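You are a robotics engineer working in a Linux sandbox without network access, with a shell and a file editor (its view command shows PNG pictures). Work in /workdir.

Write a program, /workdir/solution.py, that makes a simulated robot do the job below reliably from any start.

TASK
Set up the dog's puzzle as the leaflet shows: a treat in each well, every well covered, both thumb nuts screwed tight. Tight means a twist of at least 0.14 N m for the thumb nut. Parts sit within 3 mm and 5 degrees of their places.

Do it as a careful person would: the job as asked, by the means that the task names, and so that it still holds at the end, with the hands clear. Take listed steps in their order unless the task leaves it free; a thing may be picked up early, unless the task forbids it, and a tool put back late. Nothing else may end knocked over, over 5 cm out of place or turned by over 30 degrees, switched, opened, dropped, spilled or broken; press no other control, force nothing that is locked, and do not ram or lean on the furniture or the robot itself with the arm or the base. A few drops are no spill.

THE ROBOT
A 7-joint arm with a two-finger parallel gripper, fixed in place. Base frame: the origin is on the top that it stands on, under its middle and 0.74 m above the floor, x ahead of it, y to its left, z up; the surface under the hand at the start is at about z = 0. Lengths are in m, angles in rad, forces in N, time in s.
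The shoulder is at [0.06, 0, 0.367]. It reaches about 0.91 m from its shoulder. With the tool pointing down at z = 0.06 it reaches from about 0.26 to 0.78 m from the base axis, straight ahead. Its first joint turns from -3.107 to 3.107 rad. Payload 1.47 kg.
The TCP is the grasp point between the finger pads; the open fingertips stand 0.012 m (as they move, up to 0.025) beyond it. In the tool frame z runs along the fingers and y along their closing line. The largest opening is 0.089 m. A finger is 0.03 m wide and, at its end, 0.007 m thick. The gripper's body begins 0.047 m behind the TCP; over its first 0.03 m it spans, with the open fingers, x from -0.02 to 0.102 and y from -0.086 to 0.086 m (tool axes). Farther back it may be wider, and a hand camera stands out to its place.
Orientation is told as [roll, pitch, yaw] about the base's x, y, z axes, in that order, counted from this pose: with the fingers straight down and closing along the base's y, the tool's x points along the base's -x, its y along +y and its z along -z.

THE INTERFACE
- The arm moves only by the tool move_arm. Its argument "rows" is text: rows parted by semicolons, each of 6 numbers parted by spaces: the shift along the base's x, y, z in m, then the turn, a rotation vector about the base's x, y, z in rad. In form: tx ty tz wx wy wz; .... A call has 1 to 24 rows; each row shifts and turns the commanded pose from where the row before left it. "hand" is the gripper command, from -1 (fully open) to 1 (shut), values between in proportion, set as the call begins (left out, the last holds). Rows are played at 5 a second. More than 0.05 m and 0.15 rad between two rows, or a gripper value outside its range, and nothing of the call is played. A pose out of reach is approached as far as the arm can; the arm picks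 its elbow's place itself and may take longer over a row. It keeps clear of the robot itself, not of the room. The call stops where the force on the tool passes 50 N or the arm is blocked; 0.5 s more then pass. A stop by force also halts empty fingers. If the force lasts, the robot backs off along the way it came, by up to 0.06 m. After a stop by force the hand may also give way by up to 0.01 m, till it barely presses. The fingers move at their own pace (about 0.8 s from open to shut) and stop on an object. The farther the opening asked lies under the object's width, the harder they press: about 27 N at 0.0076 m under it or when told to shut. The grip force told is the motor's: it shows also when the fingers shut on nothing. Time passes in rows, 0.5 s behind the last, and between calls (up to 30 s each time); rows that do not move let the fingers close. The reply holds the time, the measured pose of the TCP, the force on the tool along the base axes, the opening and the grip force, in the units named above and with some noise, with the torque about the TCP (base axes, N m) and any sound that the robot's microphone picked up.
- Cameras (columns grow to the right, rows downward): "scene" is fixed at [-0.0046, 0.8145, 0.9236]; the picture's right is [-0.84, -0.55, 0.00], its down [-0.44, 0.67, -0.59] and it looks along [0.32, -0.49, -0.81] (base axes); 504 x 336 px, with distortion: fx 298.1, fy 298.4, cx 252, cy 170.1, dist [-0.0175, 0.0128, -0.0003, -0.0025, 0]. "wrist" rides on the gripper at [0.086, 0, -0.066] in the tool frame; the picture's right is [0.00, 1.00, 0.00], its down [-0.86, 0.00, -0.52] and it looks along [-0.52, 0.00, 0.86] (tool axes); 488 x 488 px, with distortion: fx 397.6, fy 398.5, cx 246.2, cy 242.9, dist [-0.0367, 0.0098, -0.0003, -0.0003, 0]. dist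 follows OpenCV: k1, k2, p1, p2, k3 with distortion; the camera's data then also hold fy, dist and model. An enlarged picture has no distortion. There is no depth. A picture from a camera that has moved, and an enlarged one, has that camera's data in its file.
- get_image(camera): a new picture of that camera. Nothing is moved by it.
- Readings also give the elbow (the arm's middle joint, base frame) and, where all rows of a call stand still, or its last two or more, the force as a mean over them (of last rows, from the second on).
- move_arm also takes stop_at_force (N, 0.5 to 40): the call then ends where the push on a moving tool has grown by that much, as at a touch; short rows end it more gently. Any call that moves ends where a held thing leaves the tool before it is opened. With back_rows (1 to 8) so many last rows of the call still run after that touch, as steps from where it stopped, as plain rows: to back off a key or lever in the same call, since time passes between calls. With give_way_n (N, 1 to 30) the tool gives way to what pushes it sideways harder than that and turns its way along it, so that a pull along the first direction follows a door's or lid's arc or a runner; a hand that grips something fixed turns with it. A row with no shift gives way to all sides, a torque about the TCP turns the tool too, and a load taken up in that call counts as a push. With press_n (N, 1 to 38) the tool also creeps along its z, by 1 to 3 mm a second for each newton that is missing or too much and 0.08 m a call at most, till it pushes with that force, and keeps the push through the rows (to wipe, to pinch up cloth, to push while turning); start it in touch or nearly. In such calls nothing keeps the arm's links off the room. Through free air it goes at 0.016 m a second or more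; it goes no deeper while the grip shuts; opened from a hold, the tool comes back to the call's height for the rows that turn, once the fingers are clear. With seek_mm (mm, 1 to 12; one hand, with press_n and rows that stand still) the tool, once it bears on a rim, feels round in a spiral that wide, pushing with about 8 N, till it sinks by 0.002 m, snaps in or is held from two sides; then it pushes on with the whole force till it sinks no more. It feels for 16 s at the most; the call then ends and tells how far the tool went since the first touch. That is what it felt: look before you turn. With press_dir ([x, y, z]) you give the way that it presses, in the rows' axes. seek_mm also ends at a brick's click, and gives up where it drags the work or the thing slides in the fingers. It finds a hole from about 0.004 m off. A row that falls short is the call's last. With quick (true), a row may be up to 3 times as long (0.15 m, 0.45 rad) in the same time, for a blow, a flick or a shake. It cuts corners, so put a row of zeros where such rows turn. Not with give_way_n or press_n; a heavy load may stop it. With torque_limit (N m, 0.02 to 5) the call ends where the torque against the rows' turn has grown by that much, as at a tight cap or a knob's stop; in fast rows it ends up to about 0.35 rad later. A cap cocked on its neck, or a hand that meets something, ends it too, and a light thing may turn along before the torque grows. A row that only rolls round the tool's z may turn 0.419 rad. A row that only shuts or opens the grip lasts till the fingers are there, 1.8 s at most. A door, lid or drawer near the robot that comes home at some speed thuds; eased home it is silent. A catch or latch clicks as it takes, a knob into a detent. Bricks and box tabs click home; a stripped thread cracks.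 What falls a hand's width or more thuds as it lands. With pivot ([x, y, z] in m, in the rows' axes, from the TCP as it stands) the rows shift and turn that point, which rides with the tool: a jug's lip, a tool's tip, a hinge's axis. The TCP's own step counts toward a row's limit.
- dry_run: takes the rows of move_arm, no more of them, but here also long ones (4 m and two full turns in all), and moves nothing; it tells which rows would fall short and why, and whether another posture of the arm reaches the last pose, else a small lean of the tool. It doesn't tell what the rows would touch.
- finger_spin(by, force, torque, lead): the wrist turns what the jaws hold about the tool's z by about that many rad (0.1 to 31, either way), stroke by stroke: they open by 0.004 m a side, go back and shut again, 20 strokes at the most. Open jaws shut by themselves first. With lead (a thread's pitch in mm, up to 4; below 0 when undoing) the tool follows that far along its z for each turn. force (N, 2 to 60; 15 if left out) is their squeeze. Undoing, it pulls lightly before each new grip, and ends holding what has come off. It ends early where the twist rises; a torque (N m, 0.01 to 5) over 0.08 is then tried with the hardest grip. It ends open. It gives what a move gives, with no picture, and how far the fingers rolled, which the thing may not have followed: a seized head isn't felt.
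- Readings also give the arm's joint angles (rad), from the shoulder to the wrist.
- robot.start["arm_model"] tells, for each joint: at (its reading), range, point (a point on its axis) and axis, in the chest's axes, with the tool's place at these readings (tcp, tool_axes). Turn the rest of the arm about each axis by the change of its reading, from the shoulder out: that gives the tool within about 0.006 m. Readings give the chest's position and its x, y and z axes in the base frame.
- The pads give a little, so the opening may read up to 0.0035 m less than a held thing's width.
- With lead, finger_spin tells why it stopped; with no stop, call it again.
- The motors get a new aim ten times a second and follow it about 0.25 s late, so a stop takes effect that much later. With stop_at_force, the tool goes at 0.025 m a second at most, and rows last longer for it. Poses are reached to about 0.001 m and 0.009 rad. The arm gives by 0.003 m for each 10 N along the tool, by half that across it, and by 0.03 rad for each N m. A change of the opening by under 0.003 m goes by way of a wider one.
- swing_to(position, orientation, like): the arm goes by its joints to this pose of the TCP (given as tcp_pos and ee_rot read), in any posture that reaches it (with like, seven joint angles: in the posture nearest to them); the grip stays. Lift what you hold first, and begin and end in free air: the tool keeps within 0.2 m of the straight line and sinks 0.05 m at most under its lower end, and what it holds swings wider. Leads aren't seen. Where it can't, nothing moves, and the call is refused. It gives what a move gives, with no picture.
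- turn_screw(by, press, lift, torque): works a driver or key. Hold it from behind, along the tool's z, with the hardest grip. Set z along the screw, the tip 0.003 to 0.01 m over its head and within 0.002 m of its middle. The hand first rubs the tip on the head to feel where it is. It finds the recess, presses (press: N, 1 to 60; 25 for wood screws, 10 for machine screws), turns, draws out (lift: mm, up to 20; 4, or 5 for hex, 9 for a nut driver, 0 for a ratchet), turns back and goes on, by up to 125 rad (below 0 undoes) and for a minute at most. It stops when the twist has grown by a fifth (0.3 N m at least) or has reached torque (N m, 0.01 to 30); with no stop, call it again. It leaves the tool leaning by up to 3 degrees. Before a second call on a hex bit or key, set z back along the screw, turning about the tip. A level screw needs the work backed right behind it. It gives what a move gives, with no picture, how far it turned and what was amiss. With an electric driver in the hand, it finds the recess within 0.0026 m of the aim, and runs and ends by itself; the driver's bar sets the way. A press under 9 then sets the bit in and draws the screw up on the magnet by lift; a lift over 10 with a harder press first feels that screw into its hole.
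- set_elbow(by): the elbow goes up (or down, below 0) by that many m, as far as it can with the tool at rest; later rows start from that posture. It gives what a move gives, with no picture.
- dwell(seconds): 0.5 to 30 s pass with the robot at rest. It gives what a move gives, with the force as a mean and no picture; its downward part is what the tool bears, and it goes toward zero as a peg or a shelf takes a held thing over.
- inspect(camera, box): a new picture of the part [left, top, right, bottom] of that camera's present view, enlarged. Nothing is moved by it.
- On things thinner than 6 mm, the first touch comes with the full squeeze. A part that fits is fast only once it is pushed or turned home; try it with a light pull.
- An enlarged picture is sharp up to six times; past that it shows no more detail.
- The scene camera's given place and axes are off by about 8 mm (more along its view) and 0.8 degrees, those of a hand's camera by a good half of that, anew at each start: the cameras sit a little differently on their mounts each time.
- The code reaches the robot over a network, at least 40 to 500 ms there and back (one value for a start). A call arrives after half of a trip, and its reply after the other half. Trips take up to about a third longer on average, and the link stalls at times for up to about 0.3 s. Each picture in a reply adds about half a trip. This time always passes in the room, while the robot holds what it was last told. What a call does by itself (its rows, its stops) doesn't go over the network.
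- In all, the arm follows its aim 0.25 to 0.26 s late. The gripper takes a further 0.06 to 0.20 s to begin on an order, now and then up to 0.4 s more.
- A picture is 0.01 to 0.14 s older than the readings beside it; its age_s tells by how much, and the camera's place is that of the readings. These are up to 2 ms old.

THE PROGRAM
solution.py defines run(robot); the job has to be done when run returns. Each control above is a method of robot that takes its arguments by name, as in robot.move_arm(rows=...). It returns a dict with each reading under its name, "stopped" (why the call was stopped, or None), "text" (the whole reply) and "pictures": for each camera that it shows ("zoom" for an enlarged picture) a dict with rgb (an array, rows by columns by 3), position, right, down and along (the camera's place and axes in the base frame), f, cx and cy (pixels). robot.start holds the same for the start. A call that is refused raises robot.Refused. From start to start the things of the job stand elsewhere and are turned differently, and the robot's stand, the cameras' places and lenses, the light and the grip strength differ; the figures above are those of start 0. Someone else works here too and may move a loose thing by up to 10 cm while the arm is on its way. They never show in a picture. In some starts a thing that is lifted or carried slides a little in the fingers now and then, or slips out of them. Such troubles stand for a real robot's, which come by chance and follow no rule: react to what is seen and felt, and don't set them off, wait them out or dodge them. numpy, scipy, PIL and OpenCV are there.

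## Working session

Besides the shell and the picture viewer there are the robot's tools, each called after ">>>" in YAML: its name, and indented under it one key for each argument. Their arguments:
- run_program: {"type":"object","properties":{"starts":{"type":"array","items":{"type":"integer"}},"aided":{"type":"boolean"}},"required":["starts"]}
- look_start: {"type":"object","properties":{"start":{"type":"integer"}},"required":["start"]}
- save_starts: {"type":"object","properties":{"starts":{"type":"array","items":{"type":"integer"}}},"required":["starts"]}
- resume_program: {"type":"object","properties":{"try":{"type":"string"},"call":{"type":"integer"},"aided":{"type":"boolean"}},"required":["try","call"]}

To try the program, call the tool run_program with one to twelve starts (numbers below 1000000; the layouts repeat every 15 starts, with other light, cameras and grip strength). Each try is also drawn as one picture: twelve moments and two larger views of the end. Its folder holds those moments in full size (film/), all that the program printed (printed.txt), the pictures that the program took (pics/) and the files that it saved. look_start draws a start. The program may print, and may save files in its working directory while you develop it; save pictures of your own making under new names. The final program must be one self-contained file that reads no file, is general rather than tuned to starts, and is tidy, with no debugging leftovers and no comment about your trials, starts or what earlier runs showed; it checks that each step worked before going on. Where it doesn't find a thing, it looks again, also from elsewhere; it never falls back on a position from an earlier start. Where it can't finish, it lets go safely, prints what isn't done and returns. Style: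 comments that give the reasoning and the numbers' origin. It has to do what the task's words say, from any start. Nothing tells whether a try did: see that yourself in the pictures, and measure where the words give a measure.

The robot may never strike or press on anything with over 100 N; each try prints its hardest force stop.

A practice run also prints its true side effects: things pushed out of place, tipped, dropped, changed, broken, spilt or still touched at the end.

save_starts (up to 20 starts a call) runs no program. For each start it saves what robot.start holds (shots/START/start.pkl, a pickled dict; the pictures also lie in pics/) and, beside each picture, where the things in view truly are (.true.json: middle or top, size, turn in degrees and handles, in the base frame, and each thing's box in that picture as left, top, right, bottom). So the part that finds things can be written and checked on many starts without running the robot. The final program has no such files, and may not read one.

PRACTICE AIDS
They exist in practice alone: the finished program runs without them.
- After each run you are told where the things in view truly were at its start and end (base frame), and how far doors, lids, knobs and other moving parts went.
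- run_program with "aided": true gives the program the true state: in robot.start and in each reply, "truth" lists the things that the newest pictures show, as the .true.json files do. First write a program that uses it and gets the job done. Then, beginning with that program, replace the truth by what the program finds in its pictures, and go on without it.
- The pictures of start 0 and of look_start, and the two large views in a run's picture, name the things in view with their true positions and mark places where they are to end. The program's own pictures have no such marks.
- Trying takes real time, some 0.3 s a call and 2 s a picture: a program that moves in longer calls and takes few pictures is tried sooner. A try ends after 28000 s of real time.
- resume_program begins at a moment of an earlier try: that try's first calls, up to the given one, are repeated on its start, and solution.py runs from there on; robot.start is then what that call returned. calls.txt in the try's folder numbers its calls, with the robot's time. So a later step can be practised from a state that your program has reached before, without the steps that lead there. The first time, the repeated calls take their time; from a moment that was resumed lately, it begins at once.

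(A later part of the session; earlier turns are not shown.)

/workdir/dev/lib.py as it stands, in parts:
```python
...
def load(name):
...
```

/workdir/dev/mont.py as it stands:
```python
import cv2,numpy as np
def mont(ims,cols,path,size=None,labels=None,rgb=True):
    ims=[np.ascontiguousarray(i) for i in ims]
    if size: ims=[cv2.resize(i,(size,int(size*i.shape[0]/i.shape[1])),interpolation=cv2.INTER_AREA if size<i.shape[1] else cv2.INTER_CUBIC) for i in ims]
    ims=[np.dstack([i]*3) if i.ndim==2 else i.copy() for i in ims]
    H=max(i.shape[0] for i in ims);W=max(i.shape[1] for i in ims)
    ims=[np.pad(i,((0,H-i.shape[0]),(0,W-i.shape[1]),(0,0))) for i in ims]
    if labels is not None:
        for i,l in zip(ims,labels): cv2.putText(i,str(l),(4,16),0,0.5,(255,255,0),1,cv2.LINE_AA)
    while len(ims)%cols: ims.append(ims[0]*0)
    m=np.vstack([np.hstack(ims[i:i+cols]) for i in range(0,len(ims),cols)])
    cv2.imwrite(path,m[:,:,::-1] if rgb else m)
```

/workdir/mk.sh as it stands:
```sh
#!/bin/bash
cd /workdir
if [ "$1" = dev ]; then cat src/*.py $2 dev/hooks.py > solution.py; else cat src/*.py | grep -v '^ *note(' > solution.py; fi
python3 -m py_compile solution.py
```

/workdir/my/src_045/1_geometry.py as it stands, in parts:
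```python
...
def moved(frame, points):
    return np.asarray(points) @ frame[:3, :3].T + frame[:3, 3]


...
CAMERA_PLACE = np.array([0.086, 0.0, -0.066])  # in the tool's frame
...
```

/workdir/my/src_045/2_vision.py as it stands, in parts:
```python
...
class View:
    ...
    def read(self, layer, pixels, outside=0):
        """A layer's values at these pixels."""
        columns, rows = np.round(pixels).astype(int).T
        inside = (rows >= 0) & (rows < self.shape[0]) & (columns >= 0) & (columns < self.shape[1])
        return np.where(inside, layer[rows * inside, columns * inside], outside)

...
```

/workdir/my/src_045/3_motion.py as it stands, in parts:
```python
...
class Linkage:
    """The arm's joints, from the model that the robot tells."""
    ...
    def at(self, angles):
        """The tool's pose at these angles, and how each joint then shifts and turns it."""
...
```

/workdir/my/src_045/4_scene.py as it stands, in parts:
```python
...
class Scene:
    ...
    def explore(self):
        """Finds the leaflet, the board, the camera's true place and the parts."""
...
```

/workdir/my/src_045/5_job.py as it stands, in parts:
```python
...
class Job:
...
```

>>> run_program:
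  starts: [312,313,314,315,316,317,318,319,320,321,322,323]

```text
start 312: the program ran to its end; ended at 123 s after 67 calls; force stops 0; side effects: none; picture: runs/045_start312/film.png
truly, at the start (base frame, m): puzzle board middle [0.443, -0.145, 0.025], turned 41.0 degrees; bone treat middle [0.294, 0.033, 0.012], turned 116.0 degrees; bone treat middle [0.368, 0.084, 0.008], turned 170.0 degrees; bone treat middle [0.176, -0.159, 0.008], turned 180.0 degrees; bone treat middle [0.291, -0.303, 0.008], turned 143.0 degrees; bone treat middle [0.179, 0.119, 0.008], turned -46.0 degrees; puzzle slider middle [0.496, -0.389, 0.014], turned 51.0 degrees; swing cover middle [0.572, -0.53, 0.015], turned -87.0 degrees; puzzle slider middle [0.605, -0.352, 0.014], turned 15.0 degrees; swing cover middle [0.755, -0.322, 0.015], turned 15.0 degrees; bone block middle [0.641, -0.189, 0.016], turned -165.0 degrees; thumb nut middle [0.419, 0.032, 0.008], turned -15.0 degrees; thumb nut middle [0.362, 0.162, 0.008], turned -52.0 degrees; dog puzzle leaflet middle [0.617, 0.056, 0.133], turned -45.0 degrees; treat tray middle [0.251, -0.032, 0.005], turned -45.0 degrees
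truly, at the end (base frame, m): puzzle board middle [0.443, -0.145, 0.025], turned 41.0 degrees; bone treat middle [0.294, 0.033, 0.012], turned 116.0 degrees; bone treat middle [0.368, 0.084, 0.008], turned 170.0 degrees; bone treat middle [0.176, -0.159, 0.008], turned 180.0 degrees; bone treat middle [0.291, -0.303, 0.008], turned 143.0 degrees; bone treat middle [0.179, 0.119, 0.008], turned -46.0 degrees; puzzle slider middle [0.496, -0.389, 0.014], turned 51.0 degrees; swing cover middle [0.572, -0.53, 0.015], turned -87.0 degrees; puzzle slider middle [0.605, -0.352, 0.014], turned 15.0 degrees; swing cover middle [0.755, -0.322, 0.015], turned 15.0 degrees; bone block middle [0.641, -0.189, 0.016], turned -165.0 degrees; thumb nut middle [0.419, 0.032, 0.008], turned -15.0 degrees; thumb nut middle [0.362, 0.162, 0.008], turned -52.0 degrees; foam ring middle [-0.134, 0.41, 0.012], turned -45.0 degrees
Setback: stopped in row 3: the arm was blocked; the commanded pose is now the measured one.
Setback: stopped in row 3: the arm was blocked; the commanded pose is now the measured one.
Setback: the board was not found.
Stopped: the board was not found. Not done: treat in the front left well, treat in the front middle well, treat in the front right well, treat in the back left well, treat in the back right well, left slider, right slider, bone block, left swing cover, right swing cover, left thumb nut, right thumb nut

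start 313: the program ran to its end; ended at 1028 s after 454 calls; force stops 0; side effects: none; picture: runs/045_start313/film.png
truly, at the start (base frame, m): puzzle board middle [0.35, 0.25, 0.025], turned 0.0 degrees; bone treat middle [0.398, 0.079, 0.008], turned 42.0 degrees; bone treat middle [0.27, 0.04, 0.008], turned 172.0 degrees; bone treat middle [0.323, 0.375, 0.008], turned -141.0 degrees; puzzle slider middle [0.539, 0.074, 0.014], turned 148.0 degrees; swing cover middle [0.706, 0.206, 0.015], turned -46.0 degrees; puzzle slider middle [0.556, 0.221, 0.014], turned 21.0 degrees; swing cover middle [0.789, 0.381, 0.015], turned 23.0 degrees; bone block middle [0.591, 0.35, 0.016], turned 48.0 degrees; thumb nut middle [0.235, 0.387, 0.008], turned -44.0 degrees; thumb nut middle [0.034, 0.467, 0.008], turned 43.0 degrees
truly, at the end (base frame, m): puzzle board middle [0.35, 0.249, 0.025], turned 0.0 degrees; puzzle slider middle [0.418, 0.207, 0.046], turned -180.0 degrees; swing cover middle [0.284, 0.291, 0.047], turned 0.0 degrees; puzzle slider middle [0.283, 0.206, 0.046], turned 0.0 degrees; swing cover middle [0.415, 0.292, 0.047], turned -180.0 degrees; bone block middle [0.35, 0.206, 0.048], turned 0.0 degrees; thumb nut middle [0.244, 0.29, 0.049], turned 58.0 degrees; thumb nut middle [0.454, 0.292, 0.049], turned 94.0 degrees; treat tray middle [0.076, 0.28, 0.005], turned -13.0 degrees; dog puzzle leaflet middle [0.299, 0.55, 0.133], turned 4.0 degrees
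The puzzle is set up.

start 314: the program ran to its end; ended at 1248 s after 505 calls; force stops 0; side effects: none; picture: runs/045_start314/film.png
truly, at the start (base frame, m): puzzle board middle [0.297, -0.307, 0.025], turned -90.0 degrees; bone treat middle [0.448, -0.279, 0.008], turned 137.0 degrees; bone treat middle [0.276, -0.015, 0.012], turned -72.0 degrees; bone treat middle [0.457, -0.118, 0.008], turned -56.0 degrees; bone treat middle [0.372, -0.086, 0.012], turned -154.0 degrees; bone treat middle [0.35, 0.081, 0.008], turned -36.0 degrees; puzzle slider middle [0.298, -0.689, 0.014], turned -149.0 degrees; swing cover middle [0.079, -0.586, 0.015], turned 18.0 degrees; puzzle slider middle [0.228, -0.529, 0.014], turned 6.0 degrees; swing cover middle [0.466, -0.563, 0.015], turned 46.0 degrees; bone block middle [0.446, -0.404, 0.016], turned 11.0 degrees; thumb nut middle [0.281, 0.129, 0.008], turned -93.0 degrees; thumb nut middle [0.468, 0.108, 0.008], turned 168.0 degrees
truly, at the end (base frame, m): puzzle board middle [0.295, -0.306, 0.025], turned -89.0 degrees; puzzle slider middle [0.253, -0.374, 0.046], turned -89.0 degrees; swing cover middle [0.338, -0.371, 0.047], turned 91.0 degrees; puzzle slider middle [0.252, -0.239, 0.046], turned 91.0 degrees; swing cover middle [0.337, -0.241, 0.047], turned -90.0 degrees; bone block middle [0.252, -0.307, 0.048], turned -90.0 degrees; thumb nut middle [0.338, -0.41, 0.049], turned -106.0 degrees; thumb nut middle [0.336, -0.2, 0.049], turned -160.0 degrees; treat tray middle [0.288, -0.065, 0.005], turned -84.0 degrees; dog puzzle leaflet middle [0.615, -0.224, 0.133], turned -92.0 degrees
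The puzzle is set up.

start 315: the program ran to its end; ended at 1230 s after 510 calls; force stops 0; side effects: none; picture: runs/045_start315/film.png
truly, at the start (base frame, m): puzzle board middle [0.3, 0.297, 0.025], turned -89.0 degrees; bone treat middle [0.223, 0.683, 0.008], turned 106.0 degrees; bone treat middle [0.155, 0.23, 0.008], turned 106.0 degrees; bone treat middle [0.222, 0.552, 0.012], turned 90.0 degrees; bone treat middle [0.157, 0.383, 0.008], turned -61.0 degrees; bone treat middle [0.144, 0.493, 0.008], turned 103.0 degrees; puzzle slider middle [0.449, -0.118, 0.014], turned 28.0 degrees; swing cover middle [0.179, -0.131, 0.015], turned 22.0 degrees; puzzle slider middle [0.212, 0.048, 0.014], turned 122.0 degrees; swing cover middle [0.411, 0.042, 0.015], turned 57.0 degrees; bone block middle [0.463, 0.222, 0.016], turned -95.0 degrees; thumb nut middle [0.418, 0.679, 0.008], turned -134.0 degrees; thumb nut middle [0.476, 0.461, 0.008], turned -92.0 degrees; dog puzzle leaflet middle [0.621, 0.376, 0.133], turned -90.0 degrees; treat tray middle [0.313, 0.533, 0.005], turned -90.0 degrees
truly, at the end (base frame, m): puzzle board middle [0.301, 0.297, 0.025], turned -89.0 degrees; puzzle slider middle [0.259, 0.228, 0.046], turned 91.0 degrees; swing cover middle [0.344, 0.233, 0.047], turned 91.0 degrees; puzzle slider middle [0.256, 0.364, 0.046], turned 90.0 degrees; swing cover middle [0.341, 0.363, 0.047], turned -89.0 degrees; bone block middle [0.257, 0.297, 0.048], turned -89.0 degrees; thumb nut middle [0.344, 0.193, 0.049], turned -81.0 degrees; thumb nut middle [0.341, 0.403, 0.049], turned -17.0 degrees; treat tray middle [0.313, 0.533, 0.005], turned -90.0 degrees; dog puzzle leaflet middle [0.621, 0.376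, 0.133], turned -90.0 degrees
Setback: the arm fell short.
The puzzle is set up.

start 316: the program ran to its end; ended at 1212 s after 476 calls; force stops 0; side effects: none; picture: runs/045_start316/film.png
truly, at the start (base frame, m): puzzle board middle [0.333, -0.163, 0.025], turned 141.0 degrees; bone treat middle [0.38, 0.111, 0.008], turned 154.0 degrees; bone treat middle [0.185, 0.284, 0.008], turned 175.0 degrees; bone treat middle [0.537, 0.022, 0.008], turned 175.0 degrees; bone treat middle [0.474, -0.019, 0.008], turned 96.0 degrees; puzzle slider middle [0.645, -0.361, 0.014], turned -60.0 degrees; swing cover middle [0.598, -0.504, 0.015], turned -161.0 degrees; puzzle slider middle [0.547, -0.261, 0.014], turned 32.0 degrees; swing cover middle [0.639, -0.186, 0.015], turned 148.0 degrees; bone block middle [0.774, -0.293, 0.016], turned 70.0 degrees; thumb nut middle [0.465, 0.068, 0.008], turned -168.0 degrees; thumb nut middle [0.352, 0.249, 0.008], turned 124.0 degrees
truly, at the end (base frame, m): puzzle board middle [0.333, -0.163, 0.025], turned 141.0 degrees; puzzle slider middle [0.308, -0.086, 0.046], turned -39.0 degrees; swing cover middle [0.256, -0.155, 0.047], turned -40.0 degrees; puzzle slider middle [0.413, -0.173, 0.046], turned -39.0 degrees; swing cover middle [0.357, -0.237, 0.047], turned 141.0 degrees; bone block middle [0.361, -0.13, 0.048], turned 141.0 degrees; thumb nut middle [0.388, -0.262, 0.049], turned -119.0 degrees; thumb nut middle [0.225, -0.129, 0.049], turned 145.0 degrees; treat tray middle [0.222, 0.12, 0.005], turned -43.0 degrees
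The puzzle is set up.

start 317: the program ran to its end; ended at 1168 s after 495 calls; force stops 0; side effects: none; picture: runs/045_start317/film.png
truly, at the start (base frame, m): puzzle board middle [0.389, -0.035, 0.025], turned -45.0 degrees; bone treat middle [0.234, 0.386, 0.008], turned 41.0 degrees; bone treat middle [0.365, 0.203, 0.008], turned -178.0 degrees; bone treat middle [0.184, -0.169, 0.008], turned -88.0 degrees; bone treat middle [0.401, 0.134, 0.008], turned 49.0 degrees; bone treat middle [0.542, 0.029, 0.008], turned 81.0 degrees; puzzle slider middle [0.39, -0.241, 0.014], turned -52.0 degrees; swing cover middle [0.809, -0.273, 0.015], turned -169.0 degrees; puzzle slider middle [0.514, -0.208, 0.014], turned -105.0 degrees; swing cover middle [0.792, -0.108, 0.015], turned -169.0 degrees; bone block middle [0.632, -0.075, 0.016], turned 20.0 degrees; thumb nut middle [0.087, 0.294, 0.008], turned -135.0 degrees; thumb nut middle [0.356, 0.272, 0.008], turned -46.0 degrees; dog puzzle leaflet middle [0.617, 0.197, 0.133], turned -45.0 degrees; treat tray middle [0.216, 0.145, 0.005], turned -45.0 degrees
truly, at the end (base frame, m): puzzle board middle [0.388, -0.035, 0.025], turned -45.0 degrees; puzzle slider middle [0.309, -0.017, 0.046], turned -45.0 degrees; swing cover middle [0.464, -0.052, 0.047], turned 135.0 degrees; puzzle slider middle [0.406, -0.114, 0.046], turned -45.0 degrees; swing cover middle [0.37, 0.04, 0.047], turned -46.0 degrees; bone block middle [0.357, -0.066, 0.048], turned -45.0 degrees; thumb nut middle [0.492, -0.08, 0.049], turned -103.0 degrees; thumb nut middle [0.343, 0.069, 0.049], turned 3.0 degrees; treat tray middle [0.216, 0.145, 0.005], turned -45.0 degrees; dog puzzle leaflet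 middle [0.617, 0.197, 0.133], turned -45.0 degrees
Setback: the fingers missed the slider.
The puzzle is set up.

start 318: the program ran to its end; ended at 1242 s after 471 calls; force stops 0; side effects: none; picture: runs/045_start318/film.png
truly, at the start (base frame, m): puzzle board middle [0.443, -0.147, 0.025], turned -46.0 degrees; bone treat middle [0.381, 0.237, 0.008], turned 162.0 degrees; bone treat middle [0.228, 0.047, 0.012], turned -50.0 degrees; bone treat middle [0.197, -0.139, 0.008], turned 139.0 degrees; bone treat middle [0.334, 0.055, 0.012], turned 23.0 degrees; bone treat middle [0.279, -0.191, 0.008], turned -173.0 degrees; puzzle slider middle [0.32, -0.313, 0.014], turned 86.0 degrees; swing cover middle [0.577, -0.409, 0.015], turned -115.0 degrees; puzzle slider middle [0.726, -0.17, 0.014], turned 17.0 degrees; swing cover middle [0.707, -0.298, 0.015], turned 155.0 degrees; bone block middle [0.492, 0.018, 0.016], turned -65.0 degrees; thumb nut middle [0.444, 0.114, 0.008], turned 124.0 degrees; thumb nut middle [0.193, 0.212, 0.008], turned -171.0 degrees
truly, at the end (base frame, m): puzzle board middle [0.443, -0.147, 0.025], turned -46.0 degrees; puzzle slider middle [0.364, -0.127, 0.046], turned 134.0 degrees; swing cover middle [0.518, -0.165, 0.047], turned 133.0 degrees; puzzle slider middle [0.458, -0.226, 0.046], turned -46.0 degrees; swing cover middle [0.428, -0.072, 0.047], turned -47.0 degrees; bone block middle [0.412, -0.177, 0.048], turned -46.0 degrees; thumb nut middle [0.4, -0.042, 0.049], turned -37.0 degrees; thumb nut middle [0.545, -0.194, 0.049], turned -146.0 degrees; treat tray middle [0.251, 0.039, 0.005], turned -45.0 degrees; dog puzzle leaflet middle [0.618, 0.123, 0.133], turned -45.0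 degrees
The puzzle is set up.

start 319: the program ran to its end; ended at 1149 s after 524 calls; force stops 0; side effects: none; picture: runs/045_start319/film.png
truly, at the start (base frame, m): puzzle board middle [0.431, 0.123, 0.025], turned -40.0 degrees; bone treat middle [0.593, 0.01, 0.008], turned 46.0 degrees; bone treat middle [0.337, -0.043, 0.008], turned 67.0 degrees; bone treat middle [0.61, 0.263, 0.012], turned 137.0 degrees; bone treat middle [0.642, 0.052, 0.008], turned -106.0 degrees; bone treat middle [0.385, -0.12, 0.008], turned -108.0 degrees; puzzle slider middle [0.175, 0.108, 0.014], turned -7.0 degrees; swing cover middle [0.142, -0.15, 0.015], turned -146.0 degrees; puzzle slider middle [0.247, 0.002, 0.014], turned 79.0 degrees; swing cover middle [0.181, -0.281, 0.015], turned 108.0 degrees; bone block middle [0.29, -0.164, 0.016], turned -114.0 degrees; thumb nut middle [0.737, 0.356, 0.008], turned -124.0 degrees; thumb nut middle [0.783, 0.322, 0.008], turned -61.0 degrees; treat tray middle [0.589, 0.283, 0.005], turned -139.0 degrees; dog puzzle leaflet middle [0.681, -0.112, 0.133], turned -135.0 degrees
truly, at the end (base frame, m): puzzle board middle [0.431, 0.122, 0.025], turned -40.0 degrees; puzzle slider middle [0.454, 0.046, 0.046], turned -40.0 degrees; swing cover middle [0.408, 0.195, 0.047], turned -41.0 degrees; puzzle slider middle [0.351, 0.134, 0.046], turned 140.0 degrees; swing cover middle [0.508, 0.112, 0.047], turned 139.0 degrees; bone block middle [0.404, 0.089, 0.048], turned -40.0 degrees; thumb nut middle [0.378, 0.222, 0.049], turned 9.0 degrees; thumb nut middle [0.538, 0.086, 0.049], turned 19.0 degrees; treat tray middle [0.589, 0.283, 0.005], turned -139.0 degrees; dog puzzle leaflet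 middle [0.681, -0.112, 0.133], turned -135.0 degrees
The puzzle is set up.

start 320: the program ran to its end; ended at 1250 s after 504 calls; force stops 0; side effects: none; picture: runs/045_start320/film.png
truly, at the start (base frame, m): puzzle board middle [0.224, -0.267, 0.025], turned -167.0 degrees; bone treat middle [0.397, 0.136, 0.008], turned -110.0 degrees; bone treat middle [0.159, -0.059, 0.008], turned -33.0 degrees; bone treat middle [0.295, 0.092, 0.008], turned 9.0 degrees; bone treat middle [0.314, -0.001, 0.012], turned -95.0 degrees; bone treat middle [0.479, -0.131, 0.008], turned -11.0 degrees; puzzle slider middle [0.246, -0.504, 0.014], turned -60.0 degrees; swing cover middle [0.182, -0.774, 0.015], turned 140.0 degrees; puzzle slider middle [0.442, -0.229, 0.014], turned 26.0 degrees; swing cover middle [0.498, -0.631, 0.015], turned 30.0 degrees; bone block middle [0.385, -0.457, 0.016], turned -50.0 degrees; thumb nut middle [0.494, 0.05, 0.008], turned -98.0 degrees; thumb nut middle [0.489, 0.172, 0.008], turned 136.0 degrees; dog puzzle leaflet middle [0.624, -0.25, 0.133], turned -90.0 degrees; treat tray middle [0.305, -0.05, 0.005], turned -90.0 degrees
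truly, at the end (base frame, m): puzzle board middle [0.223, -0.267, 0.025], turned -167.0 degrees; puzzle slider middle [0.28, -0.209, 0.046], turned 13.0 degrees; swing cover middle [0.17, -0.322, 0.047], turned 14.0 degrees; puzzle slider middle [0.147, -0.24, 0.046], turned 14.0 degrees; swing cover middle [0.295, -0.292, 0.047], turned -167.0 degrees; bone block middle [0.214, -0.225, 0.048], turned 13.0 degrees; thumb nut middle [0.13, -0.331, 0.049], turned -89.0 degrees; thumb nut middle [0.335, -0.284, 0.049], turned 147.0 degrees; treat tray middle [0.305, -0.05, 0.005], turned -90.0 degrees; dog puzzle leaflet middle [0.624, -0.25, 0.133], turned -90.0 degrees
Setback: the fingers missed the swing cover.
The puzzle is set up.

start 321: the program ran to its end; ended at 1141 s after 494 calls; force stops 0; side effects: none; picture: runs/045_start321/film.png
truly, at the start (base frame, m): puzzle board middle [0.539, -0.247, 0.025], turned -54.0 degrees; bone treat middle [0.364, 0.078, 0.012], turned -178.0 degrees; bone treat middle [0.493, 0.15, 0.008], turned 156.0 degrees; bone treat middle [0.214, 0.21, 0.008], turned 151.0 degrees; bone treat middle [0.443, 0.201, 0.008], turned -2.0 degrees; puzzle slider middle [0.751, -0.332, 0.014], turned 30.0 degrees; swing cover middle [0.647, -0.489, 0.015], turned -17.0 degrees; puzzle slider middle [0.516, 0.059, 0.014], turned 93.0 degrees; swing cover middle [0.63, -0.009, 0.015], turned -66.0 degrees; bone block middle [0.443, -0.003, 0.016], turned 38.0 degrees; thumb nut middle [0.2, -0.118, 0.008], turned 1.0 degrees; thumb nut middle [0.294, -0.168, 0.008], turned 62.0 degrees; treat tray middle [0.336, 0.1, 0.005], turned -47.0 degrees; dog puzzle leaflet middle [0.652, 0.217, 0.133], turned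 -46.0 degrees
truly, at the end (base frame, m): puzzle board middle [0.538, -0.246, 0.025], turned -54.0 degrees; puzzle slider middle [0.464, -0.218, 0.046], turned -54.0 degrees; swing cover middle [0.61, -0.274, 0.047], turned 126.0 degrees; puzzle slider middle [0.544, -0.326, 0.046], turned 126.0 degrees; swing cover middle [0.534, -0.169, 0.047], turned -54.0 degrees; bone block middle [0.503, -0.272, 0.048], turned -54.0 degrees; thumb nut middle [0.634, -0.306, 0.049], turned 82.0 degrees; thumb nut middle [0.51, -0.137, 0.049], turned 179.0 degrees; treat tray middle [0.336, 0.1, 0.005], turned -47.0 degrees
Setback: the bone block has been moved.
The puzzle is set up.

start 322: the program ran to its end; ended at 1059 s after 459 calls; force stops 0; side effects: none; picture: runs/045_start322/film.png
truly, at the start (base frame, m): puzzle board middle [0.453, -0.117, 0.025], turned -45.0 degrees; bone treat middle [0.207, 0.28, 0.008], turned 136.0 degrees; bone treat middle [0.265, 0.074, 0.012], turned -62.0 degrees; bone treat middle [0.501, 0.021, 0.008], turned 94.0 degrees; bone treat middle [0.311, -0.026, 0.008], turned 50.0 degrees; bone treat middle [0.587, -0.023, 0.008], turned -141.0 degrees; puzzle slider middle [0.32, -0.203, 0.014], turned -150.0 degrees; swing cover middle [0.571, -0.452, 0.015], turned -101.0 degrees; puzzle slider middle [0.382, -0.362, 0.014], turned 91.0 degrees; swing cover middle [0.708, -0.296, 0.015], turned -145.0 degrees; bone block middle [0.672, -0.106, 0.016], turned 0.0 degrees; thumb nut middle [0.171, 0.12, 0.008], turned -58.0 degrees; thumb nut middle [0.381, 0.237, 0.008], turned -66.0 degrees; dog puzzle leaflet middle [0.66, 0.155, 0.133], turned -46.0 degrees; treat tray middle [0.286, 0.074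, 0.005], turned -45.0 degrees
truly, at the end (base frame, m): puzzle board middle [0.451, -0.117, 0.025], turned -45.0 degrees; puzzle slider middle [0.373, -0.098, 0.046], turned -46.0 degrees; swing cover middle [0.527, -0.134, 0.047], turned 134.0 degrees; puzzle slider middle [0.469, -0.196, 0.046], turned 135.0 degrees; swing cover middle [0.435, -0.042, 0.047], turned -45.0 degrees; bone block middle [0.421, -0.148, 0.048], turned -45.0 degrees; thumb nut middle [0.555, -0.162, 0.049], turned -16.0 degrees; thumb nut middle [0.407, -0.013, 0.049], turned -29.0 degrees; treat tray middle [0.286, 0.074, 0.005], turned -45.0 degrees; dog puzzle leaflet middle [0.66, 0.155, 0.133], turned -46.0 degrees
The puzzle is set up.

start 323: the program ran to its end; ended at 1106 s after 484 calls; force stops 0; side effects: none; picture: runs/045_start323/film.png
truly, at the start (base frame, m): puzzle board middle [0.325, -0.278, 0.025], turned -91.0 degrees; bone treat middle [0.304, -0.065, 0.012], turned -159.0 degrees; bone treat middle [0.103, -0.228, 0.008], turned 119.0 degrees; bone treat middle [0.466, 0.096, 0.008], turned -117.0 degrees; bone treat middle [0.385, 0.001, 0.012], turned -78.0 degrees; bone treat middle [0.452, -0.168, 0.008], turned -78.0 degrees; puzzle slider middle [0.473, -0.327, 0.014], turned 63.0 degrees; swing cover middle [0.063, -0.491, 0.015], turned -2.0 degrees; puzzle slider middle [0.231, -0.592, 0.014], turned 176.0 degrees; swing cover middle [0.426, -0.639, 0.015], turned -18.0 degrees; bone block middle [0.574, -0.532, 0.016], turned 5.0 degrees; thumb nut middle [0.459, -0.005, 0.008], turned 162.0 degrees; thumb nut middle [0.288, 0.088, 0.008], turned -5.0 degrees; treat tray middle [0.305, -0.05, 0.005], turned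 -90.0 degrees; dog puzzle leaflet middle [0.624, -0.25, 0.133], turned -90.0 degrees
truly, at the end (base frame, m): puzzle board middle [0.325, -0.278, 0.025], turned -91.0 degrees; puzzle slider middle [0.283, -0.21, 0.046], turned 89.0 degrees; swing cover middle [0.366, -0.343, 0.047], turned 90.0 degrees; puzzle slider middle [0.282, -0.345, 0.046], turned -90.0 degrees; swing cover middle [0.367, -0.213, 0.047], turned -91.0 degrees; bone block middle [0.283, -0.277, 0.048], turned -90.0 degrees; thumb nut middle [0.368, -0.173, 0.049], turned -148.0 degrees; thumb nut middle [0.366, -0.383, 0.049], turned 8.0 degrees; treat tray middle [0.304, -0.05, 0.005], turned -90.0 degrees; dog puzzle leaflet middle [0.624, -0.25, 0.133], turned -90.0 degrees
Setback: the bone block has been moved.
The puzzle is set up.
```

```bash
cd /workdir && cmp solution.py my/final_045.py && cat runs/045_start312/calls.txt | tr '\n' ';' | cut -c1-2200; echo; ls runs/045_start312/pics | tr '\n' ' '
```

```text
1 5.6 s move_arm;2 10.1 s move_arm;3 11.5 s set_elbow;4 12.0 s dry_run;5 17.3 s move_arm;6 17.7 s get_image;7 19.3 s set_elbow;8 19.8 s dry_run;9 23.3 s move_arm;10 23.7 s get_image;11 25.1 s set_elbow;12 25.6 s dry_run;13 29.1 s move_arm;14 29.5 s get_image;15 31.0 s set_elbow;16 31.4 s dry_run;17 34.9 s move_arm;18 35.3 s get_image;19 36.7 s set_elbow;20 37.1 s dry_run;21 39.7 s move_arm;22 43.4 s swing_to;23 43.8 s dry_run;24 45.2 s move_arm;25 46.9 s move_arm;26 47.5 s dry_run;27 49.0 s move_arm;28 51.7 s move_arm;29 52.2 s dry_run;30 57.5 s move_arm;31 58.0 s get_image;32 58.6 s dry_run;33 61.8 s move_arm;34 62.2 s get_image;35 63.0 s dry_run;36 66.1 s move_arm;37 66.7 s get_image;38 67.4 s dry_run;39 70.5 s move_arm;40 70.9 s get_image;41 71.5 s dry_run;42 74.7 s move_arm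;43 75.0 s get_image;44 75.7 s dry_run;45 78.8 s move_arm;46 79.4 s get_image;47 80.0 s dry_run;48 83.6 s move_arm;49 84.0 s get_image;50 85.5 s set_elbow;51 86.0 s dry_run;52 89.1 s move_arm;53 89.5 s get_image;54 94.5 s set_elbow;55 94.9 s dry_run;56 97.8 s move_arm;57 100.4 s swing_to;58 100.9 s dry_run;59 106.6 s move_arm;60 112.3 s move_arm;61 115.0 s move_arm;62 115.4 s get_image;63 117.5 s set_elbow;64 118.0 s dry_run;65 121.1 s move_arm;66 121.5 s get_image;67 122.9 s move_arm;

000_scene.json 000_scene.png 000_wrist.json 000_wrist.png 009_wrist.json 009_wrist.png 014_wrist.json 014_wrist.png 019_wrist.json 019_wrist.png 024_wrist.json 024_wrist.png 040_wrist.json 040_wrist.png 043_wrist.json 043_wrist.png 047_wrist.json 047_wrist.png 051_wrist.json 051_wrist.png 054_wrist.json 054_wrist.png 058_wrist.json 058_wrist.png 061_wrist.json 061_wrist.png 066_wrist.json 066_wrist.png 079_wrist.json 079_wrist.png 083_wrist.json 083_wrist.png 
```

View /workdir/runs/045_start312/film.png

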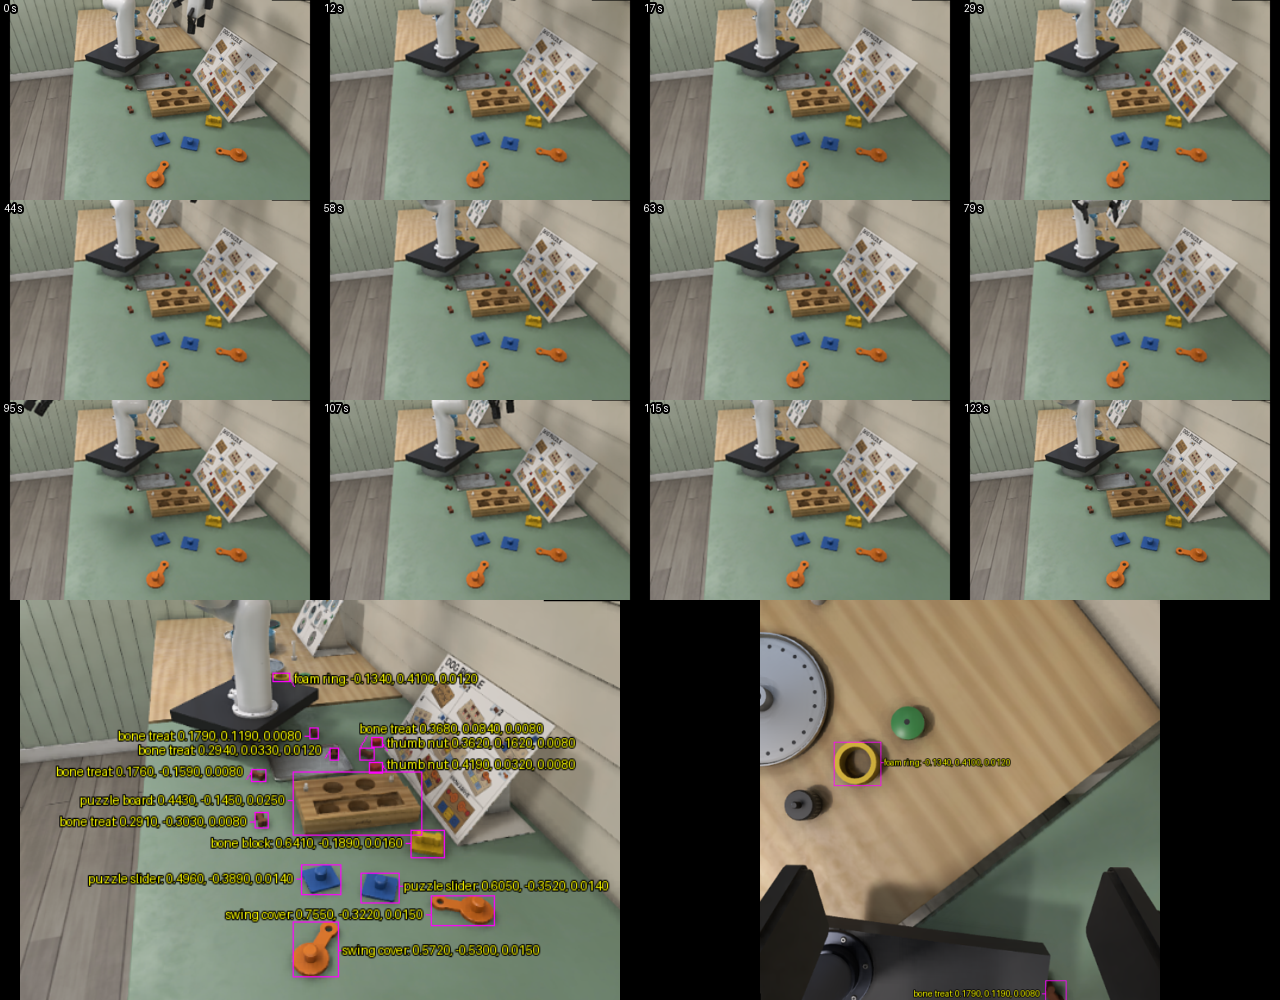

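```bash
cd /workdir && cat > dev/explore_only.py <<'EOF'

def _do(self):
    self.scene.explore()
Job.do=_do
EOF
./mk.sh dev dev/explore_only.py
```

```text
(no output)
```

>>> run_program:
  starts: [312]
  aided: true

```text
start 312: the program ran to its end; ended at 102 s after 50 calls; force stops 1, the hardest at 50 N; side effects: none; picture: runs/046_start312/film.png
truly, at the start (base frame, m): puzzle board middle [0.443, -0.145, 0.025], turned 41.0 degrees; bone treat middle [0.294, 0.033, 0.012], turned 116.0 degrees; bone treat middle [0.368, 0.084, 0.008], turned 170.0 degrees; bone treat middle [0.176, -0.159, 0.008], turned 180.0 degrees; bone treat middle [0.291, -0.303, 0.008], turned 143.0 degrees; bone treat middle [0.179, 0.119, 0.008], turned -46.0 degrees; puzzle slider middle [0.496, -0.389, 0.014], turned 51.0 degrees; swing cover middle [0.572, -0.53, 0.015], turned -87.0 degrees; puzzle slider middle [0.605, -0.352, 0.014], turned 15.0 degrees; swing cover middle [0.755, -0.322, 0.015], turned 15.0 degrees; bone block middle [0.641, -0.189, 0.016], turned -165.0 degrees; thumb nut middle [0.419, 0.032, 0.008], turned -15.0 degrees; thumb nut middle [0.362, 0.162, 0.008], turned -52.0 degrees; dog puzzle leaflet middle [0.617, 0.056, 0.133], turned -45.0 degrees; treat tray middle [0.251, -0.032, 0.005], turned -45.0 degrees
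truly, at the end (base frame, m): puzzle board middle [0.443, -0.145, 0.025], turned 41.0 degrees; bone treat middle [0.294, 0.033, 0.012], turned 116.0 degrees; bone treat middle [0.368, 0.084, 0.008], turned 170.0 degrees; bone treat middle [0.176, -0.159, 0.008], turned 180.0 degrees; bone treat middle [0.291, -0.303, 0.008], turned 143.0 degrees; bone treat middle [0.179, 0.119, 0.008], turned -46.0 degrees; puzzle slider middle [0.496, -0.389, 0.014], turned 51.0 degrees; swing cover middle [0.572, -0.53, 0.015], turned -87.0 degrees; puzzle slider middle [0.605, -0.352, 0.014], turned 15.0 degrees; swing cover middle [0.755, -0.322, 0.015], turned 15.0 degrees; bone block middle [0.641, -0.189, 0.016], turned -165.0 degrees; thumb nut middle [0.419, 0.032, 0.008], turned -15.0 degrees; thumb nut middle [0.362, 0.162, 0.008], turned -52.0 degrees; treat tray middle [0.251, -0.032, 0.005], turned -45.0 degrees; dog puzzle leaflet middle [0.617, 0.056, 0.133], turned -45.0 degrees
The puzzle is set up.
```

```bash
cd /workdir && python3 - <<'EOF'
exec(open('dev/lib.py').read())
np.set_printoptions(precision=2,suppress=True,linewidth=220)
L=pickle.load(open('runs/046_start312/log.pkl','rb'))
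s=L['start']; print(s['tcp_pos'],s['ee_rot'],s['joint angles'],s['elbow'])
print([ (j) for j in s['arm_model']['range']])
for e in L['log'][:34]:
    r=e['reply']
    if 'tcp_pos' in r and e['call']!='get_image':
        print(e['n'],e['call'],e['stack'][:3],np.array(r['tcp_pos']),np.array(r['joint angles']),np.array(r['elbow']),r['wrist_force'],(r['stopped'] or '')[:150])
    elif e['call']=='dry_run': print(e['n'],'dry',r['text'][:100])
EOF
```

```text
[0.4614, -0.0387, 0.3332] [0.0, 0.0, 0.002] [1.431, 1.065, -1.99, 2.175, 0.927, 1.588, 2.281] [0.1425, 0.237, 0.5268]
[[-3.05433, 3.05433], [-2.02458, 2.05949], [-3.05433, 3.05433], [-0.05236, 3.15905], [-3.05433, 3.05433], [-1.65806, 3.10669], [-3.05433, 3.05433]]
1 move_arm ['follow', 'survey', 'explore'] [ 0.46 -0.04  0.46] [ 1.66  0.64 -2.16  1.9   0.52  1.63  1.1 ] [0.09 0.15 0.62] [-0.7, 0.2, 0.2] 
2 move_arm ['follow', 'survey', 'explore'] [ 0.46 -0.04  0.46] [ 2.02  0.41 -2.33  1.92  0.29  1.52 -0.27] [0.05 0.09 0.65] [-0.3, 0.1, 0.0] 
3 set_elbow ['raise_elbow', 'travel', 'survey'] [ 0.46 -0.04  0.46] [ 2.22  0.35 -2.47  1.92  0.21  1.5  -0.2 ] [0.05 0.07 0.66] [-0.2, -1.1, 1.0] 
4 dry every row is in reach
5 move_arm ['follow', 'go', 'travel'] [ 0.09 -0.39  0.5 ] [ 1.2   0.78 -2.84  2.38  0.37  0.95 -0.29] [0.14 0.15 0.61] [-0.1, 0.2, 0.6] 
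7 set_elbow ['raise_elbow', 'travel', 'survey'] [ 0.09 -0.39  0.5 ] [ 1.37  0.75 -2.95  2.39  0.23  0.92 -0.18] [0.1  0.16 0.62] [0.0, 0.5, 0.2] 
8 dry every row is in reach
9 move_arm ['follow', 'go', 'travel'] [ 0.35 -0.27  0.5 ] [ 1.7   0.84 -2.69  2.37  0.57  1.03 -0.44] [0.06 0.19 0.6 ] [-0.2, 0.3, 0.2] 
11 set_elbow ['raise_elbow', 'travel', 'survey'] [ 0.35 -0.27  0.5 ] [ 1.7   0.84 -2.69  2.37  0.57  1.03 -0.44] [0.06 0.19 0.6 ] [-0.7, 0.0, 0.5] 
12 dry every row is in reach
13 move_arm ['follow', 'go', 'travel'] [ 0.45 -0.    0.5 ] [ 1.83  1.17 -2.49  2.31  1.04  1.44 -0.79] [0.02 0.25 0.52] [0.3, -0.3, 0.1] 
15 set_elbow ['raise_elbow', 'travel', 'survey'] [ 0.45 -0.    0.5 ] [ 1.83  1.17 -2.49  2.31  1.04  1.44 -0.79] [0.02 0.25 0.52] [0.8, 0.1, 0.6] 
16 dry every row is in reach
17 move_arm ['follow', 'go', 'travel'] [0.34 0.27 0.5 ] [ 1.99  1.57 -2.61  2.26  1.39  2.05 -0.98] [-0.03  0.28  0.41] [0.2, 0.1, -1.0] 
19 set_elbow ['raise_elbow', 'travel', 'survey'] [0.35 0.27 0.5 ] [ 1.99  1.57 -2.61  2.26  1.39  2.05 -0.98] [-0.03  0.28  0.41] [-0.9, -0.8, -0.1] 
20 dry every row is in reach
21 move_arm ['follow', 'unwind', 'travel'] [0.34 0.26 0.44] [ 1.87  1.44 -2.38  1.92  1.08  2.24 -1.03] [0.01 0.28 0.44] [-0.1, -0.1, 0.4] 
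22 swing_to ['unwind', 'travel', 'survey'] [0.35 0.24 0.43] [ 1.79  1.19 -2.23  1.89  1.07  2.29 -1.03] [0.04 0.26 0.5 ] [0.2, 0.3, 0.6] the force on the tool passed its limit at 50 N (the readings are from after the stop); the commanded pose is now the measured one
23 dry every row is in reach
24 move_arm ['follow', 'go', 'travel'] [0.09 0.39 0.5 ] [ 2.01  1.83 -3.    2.27  1.85  2.75 -0.94] [-0.06  0.27  0.34] [-0.1, -0.1, 0.5] 
26 set_elbow ['raise_elbow', 'travel', 'look_at'] [0.09 0.39 0.5 ] [ 2.01  1.83 -3.    2.27  1.85  2.75 -0.94] [-0.06  0.27  0.34] [0.0, 0.3, -0.2] 
27 dry every row is in reach
28 move_arm ['follow', 'unwind', 'travel'] [0.09 0.38 0.44] [ 2.02  1.78 -2.85  1.84  1.38  2.85 -1.31] [-0.06  0.27  0.36] [0.0, 1.0, -0.1] 
29 swing_to ['unwind', 'travel', 'look_at'] [0.09 0.38 0.44] [ 1.48 -0.33  0.01  2.05  0.01  1.43 -0.01] [ 0.06 -0.04  0.66] [0.1, 0.6, 0.4] 
30 dry every row is in reach
31 move_arm ['follow', 'go', 'travel'] [ 0.4  -0.12  0.37] [ 0.28 -0.92 -0.56  2.73 -0.74  0.79  0.55] [-0.13 -0.08  0.58] [0.5, 0.4, 0.3] 
32 move_arm ['follow', 'go', 'travel'] [ 0.4  -0.12  0.37] [ 0.27 -0.92 -0.56  2.73 -0.74  0.79  0.55] [-0.13 -0.08  0.58] [1.1, -0.5, 0.3] 
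34 set_elbow ['raise_elbow', 'travel', 'look_at'] [ 0.4  -0.12  0.37] [-0.07 -0.82 -0.26  2.77 -0.36  0.64  0.26] [-0.12 -0.    0.6 ] [-0.4, 0.6, 0.2] 
```

```bash
cd /workdir && sed -n 20,30p runs/046_start312/calls.txt | tr '\n' ';'; ls runs/046_start312/film | tr '\n' ' '; python3 - <<'EOF'
exec(open('dev/lib.py').read())
np.set_printoptions(precision=2,suppress=True,linewidth=220)
L=pickle.load(open('runs/046_start312/log.pkl','rb'))
E={e['n']:e for e in L['log']}
print(E[22]['args']); print(E[22]['reply']['text'][:900])
K=Linkage(L['start'])
a=np.array(E[21]['reply']['joint angles']); b=np.array([0.73,-0.33,0.01,2.05,0.01,1.43,-0.01])
for s in np.linspace(0,1,11):
    T=K.at(a+(b-a)*s)[0]; print(round(s,1),T[:3,3],T[:3,2],'x+y %.2f'%T[:2,3].sum(),'cam',moved(T,CAMERA_PLACE))
print([n for n in L['notes'] if n[1].startswith('leaflet')][-1][2])
print(E[21]['reply'].keys())
import os
for d in sorted(glob.glob('shots/*/start.pkl'),key=lambda p:int(p.split('/')[1])):
    s=pickle.load(open(d,'rb')); print(d.split('/')[1],np.array(s['tcp_pos']),np.array(s['joint angles']),np.array(s['elbow']))
EOF
```

```text
20 37.5 s dry_run;21 40.0 s move_arm;22 41.8 s swing_to;23 42.3 s dry_run;24 46.2 s move_arm;25 46.6 s get_image;26 51.8 s set_elbow;27 52.3 s dry_run;28 54.8 s move_arm;29 60.5 s swing_to;30 61.0 s dry_run;00_0s.png 01_6s.png 02_18s.png 03_24s.png 04_35s.png 05_42s.png 06_61s.png 07_67s.png 08_83s.png 09_88s.png 10_102s.png 11_102s.png {'position': [0.33794497661337863, 0.25912659063744964, 0.44], 'orientation': [0, 0, np.float64(-2.3913286751524288)], 'like': [np.float64(0.7503736126012897), 0, 0, 1.7, 0, 1.4, 0]}
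time: 41.8
tcp_pos: [0.3522, 0.2412, 0.4346]
ee_rot: [-0.298, -0.041, -2.41]
wrist_force: [0.2, 0.3, 0.6]
torque: [-0.01, 0.02, -0.01]
finger_gap: 0.0889
grasp_force: 0.2
joint angles: [1.792, 1.189, -2.227, 1.892, 1.072, 2.286, -1.028]
elbow: [0.0443, 0.2627, 0.5034]
the wrist leant on something, up to 11 N
chest position: [-0.0, -0.0, 0.367]
chest axes: [[1.0, 0.0, 0.0], [0.0, 1.0, 0.0], [0.0, 0.0, 1.0]]
stops so far: 1, the hardest at 50 N
stopped: the force on the tool passed its limit at 50 N (the readings are from after the stop); the commanded pose is now the measured one
0.0 [0.34 0.26 0.44] [ 0.  0. -1.] x+y 0.60 cam [0.4  0.32 0.51]
0.1 [0.38 0.2  0.39] [-0.22  0.02 -0.98] x+y 0.58 cam [0.46 0.24 0.44]
0.2 [0.39 0.16 0.34] [-0.42  0.06 -0.91] x+y 0.54 cam [0.49 0.19 0.37]
0.3 [0.38 0.14 0.3 ] [-0.57  0.09 -0.81] x+y 0.51 cam [0.48 0.16 0.31]
0.4 [0.36 0.13 0.27] [-0.68  0.09 -0.73] x+y 0.50 cam [0.47 0.16 0.26]
0.5 [0.35 0.14 0.26] [-0.73  0.07 -0.68] x+y 0.50 cam [0.46 0.17 0.24]
0.6 [0.34 0.16 0.26] [-0.72  0.02 -0.69] x+y 0.51 cam [0.45 0.2  0.25]
0.7 [0.34 0.19 0.28] [-0.65 -0.01 -0.76] x+y 0.53 cam [0.44 0.23 0.29]
0.8 [0.34 0.21 0.32] [-0.51 -0.03 -0.86] x+y 0.56 cam [0.44 0.27 0.34]
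0.9 [0.34 0.24 0.38] [-0.29 -0.02 -0.96] x+y 0.58 cam [0.43 0.29 0.42]
1.0 [0.34 0.26 0.44] [-0.01 -0.   -1.  ] x+y 0.60 cam [0.4  0.32 0.5 ]
[[ 0.71  0.7  -0.    0.55]
 [-0.7   0.71 -0.   -0.01]
 [ 0.    0.    1.    0.  ]
 [ 0.    0.    0.    1.  ]]
dict_keys(['stopped', 'text', 'time', 'tcp_pos', 'ee_rot', 'wrist_force', 'torque', 'finger_gap', 'grasp_force', 'joint angles', 'elbow', "joints allow a turn about the tool's z of", 'chest position', 'chest axes', 'truth', 'pictures'])
0 [ 0.46 -0.02  0.26] [ 1.42 -0.73 -1.32  2.33 -0.78  1.16 -2.59] [ 0.08 -0.19  0.59]
1 [0.38 0.09 0.36] [ 1.24 -0.72 -0.76  2.38 -0.49  1.36 -2.41] [ 0.04 -0.17  0.61]
2 [ 0.48 -0.24  0.26] [-0.83  0.12  0.31  2.11 -0.05  0.92  2.65] [ 0.13 -0.05  0.66]
3 [ 0.36 -0.38  0.3 ] [-0.87  0.08 -0.03  2.02  0.    1.05  2.25] [ 0.11 -0.06  0.65]
4 [ 0.34 -0.19  0.28] [-0.94 -0.4   0.33  2.56  0.15  0.97  2.42] [0.03 0.06 0.66]
5 [ 0.46 -0.17  0.27] [-0.48 -0.05  0.09  2.26  0.01  0.94  2.75] [ 0.1  -0.01  0.66]
6 [ 0.19 -0.32  0.26] [-1.25 -0.32  0.08  2.59  0.03  0.88  1.94] [0.05 0.04 0.66]
7 [ 0.41 -0.28  0.31] [-0.72 -0.04  0.05  2.13  0.    1.05  2.47] [ 0.09 -0.03  0.66]
8 [ 0.27 -0.35  0.28] [-1.1  -0.14  0.07  2.34  0.01  0.94  2.1 ] [ 0.07 -0.01  0.66]
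9 [ 0.17 -0.49  0.26] [-1.28  0.17 -0.07  2.02  0.01  0.95  1.78] [ 0.08 -0.1   0.65]
10 [ 0.42 -0.01  0.32] [ 1.21 -0.76 -1.02  2.36 -0.65  1.31 -2.6 ] [ 0.04 -0.18  0.6 ]
11 [0.24 0.28 0.31] [ 0.86 -0.46  0.12  2.52  0.06  1.08 -2.2 ] [ 0.   -0.06  0.65]
12 [ 0.46 -0.02  0.3 ] [ 1.5   1.04 -1.91  2.25  0.96  1.48  2.33] [0.13 0.24 0.53]
13 [0.37 0.13 0.26] [ 1.17 -0.5  -0.75  2.59 -0.41  0.97 -2.42] [ 0.05 -0.11  0.64]
14 [ 0.27 -0.25  0.31] [-0.97 -0.46  0.09  2.52  0.05  1.09  2.23] [0.02 0.07 0.65]
15 [0.35 0.33 0.28] [ 0.74 -0.04  0.1   2.22  0.01  0.95 -2.3 ] [0.09 0.03 0.66]
16 [ 0.4  -0.25  0.27] [-0.7  -0.07  0.08  2.31  0.01  0.9   2.51] [ 0.08 -0.02  0.66]
17 [ 0.42 -0.15  0.33] [-0.81 -0.29  0.4   2.3   0.12  1.11  2.65] [0.05 0.04 0.66]
18 [ 0.41 -0.29  0.31] [-0.75 -0.03  0.05  2.14  0.    1.03  2.44] [ 0.09 -0.03  0.66]
19 [ 0.42 -0.17  0.35] [-0.84 -0.28  0.36  2.24  0.11  1.16  2.6 ] [0.05 0.03 0.66]
20 [ 0.31 -0.4   0.26] [-0.97  0.1  -0.04  2.13  0.01  0.92  2.13] [ 0.1  -0.07  0.65]
21 [0.5  0.01 0.29] [-1.52  0.67  1.75  2.15 -0.71  1.22 -2.59] [ 0.12 -0.17  0.6 ]
22 [0.45 0.28 0.32] [ 0.47  0.05  0.16  1.99 -0.01  1.1  -2.51] [0.12 0.04 0.65]
23 [ 0.23 -0.38  0.28] [-1.22 -0.13  0.06  2.34  0.01  0.93  1.98] [ 0.07 -0.01  0.67]
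24 [ 0.41 -0.13  0.34] [-0.78 -0.35  0.37  2.31  0.14  1.16  2.66] [0.04 0.05 0.66]
25 [ 0.39 -0.01  0.35] [ 1.28 -1.03 -0.92  2.37 -0.76  1.57 -2.45] [ 0.03 -0.23  0.54]
26 [0.3  0.38 0.34] [ 0.9  -0.08  0.11  2.09  0.01  1.13 -2.14] [0.07 0.02 0.66]
27 [ 0.39 -0.24  0.35] [-0.7  -0.2   0.07  2.19  0.02  1.15  2.5 ] [0.05 0.01 0.67]
28 [ 0.46 -0.04  0.34] [ 1.42  1.07 -2.    2.16  0.93  1.61  2.27] [0.14 0.24 0.53]
29 [0.46 0.03 0.34] [ 1.47 -0.69 -1.15  2.2  -0.64  1.33 -2.53] [ 0.09 -0.17  0.6 ]
30 [0.46 0.02 0.28] [ 1.35 -0.53 -1.2   2.33 -0.56  1.09 -2.66] [ 0.08 -0.14  0.63]
31 [0.49 0.19 0.26] [ 0.17  0.09  0.26  2.13 -0.03  0.92 -2.7 ] [0.13 0.03 0.65]
32 [ 0.41 -0.28  0.31] [-0.73 -0.04  0.04  2.14  0.    1.05  2.46] [ 0.09 -0.03  0.66]
33 [ 0.46 -0.07  0.29] [-1.72 -0.94  1.26  2.27  0.9   1.38  2.26] [0.14 0.22 0.55]
34 [0.44 0.03 0.3 ] [ 1.3  -0.61 -1.07  2.36 -0.58  1.18 -2.58] [ 0.06 -0.15  0.62]
```

```bash
cd /workdir && python3 - <<'EOF'
import sys; sys.path.insert(0,'dev')
from mont import mont
import cv2,glob
fs=['runs/046_start312/pics/000_scene.png']+sorted(glob.glob('runs/046_start312/film/*.png'))[2:7]
fs+=sorted(glob.glob('runs/046_start312/pics/0[0-9][0-9]_wrist.png'))[3:6]
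ims=[cv2.imread(f)[:,:,::-1].copy() for f in fs]; print(fs)
mont(ims,3,'my/show.png',480)
EOF
```

```text
['runs/046_start312/pics/000_scene.png', 'runs/046_start312/film/02_18s.png', 'runs/046_start312/film/03_24s.png', 'runs/046_start312/film/04_35s.png', 'runs/046_start312/film/05_42s.png', 'runs/046_start312/film/06_61s.png', 'runs/046_start312/pics/019_wrist.png', 'runs/046_start312/pics/024_wrist.png', 'runs/046_start312/pics/032_wrist.png']
```

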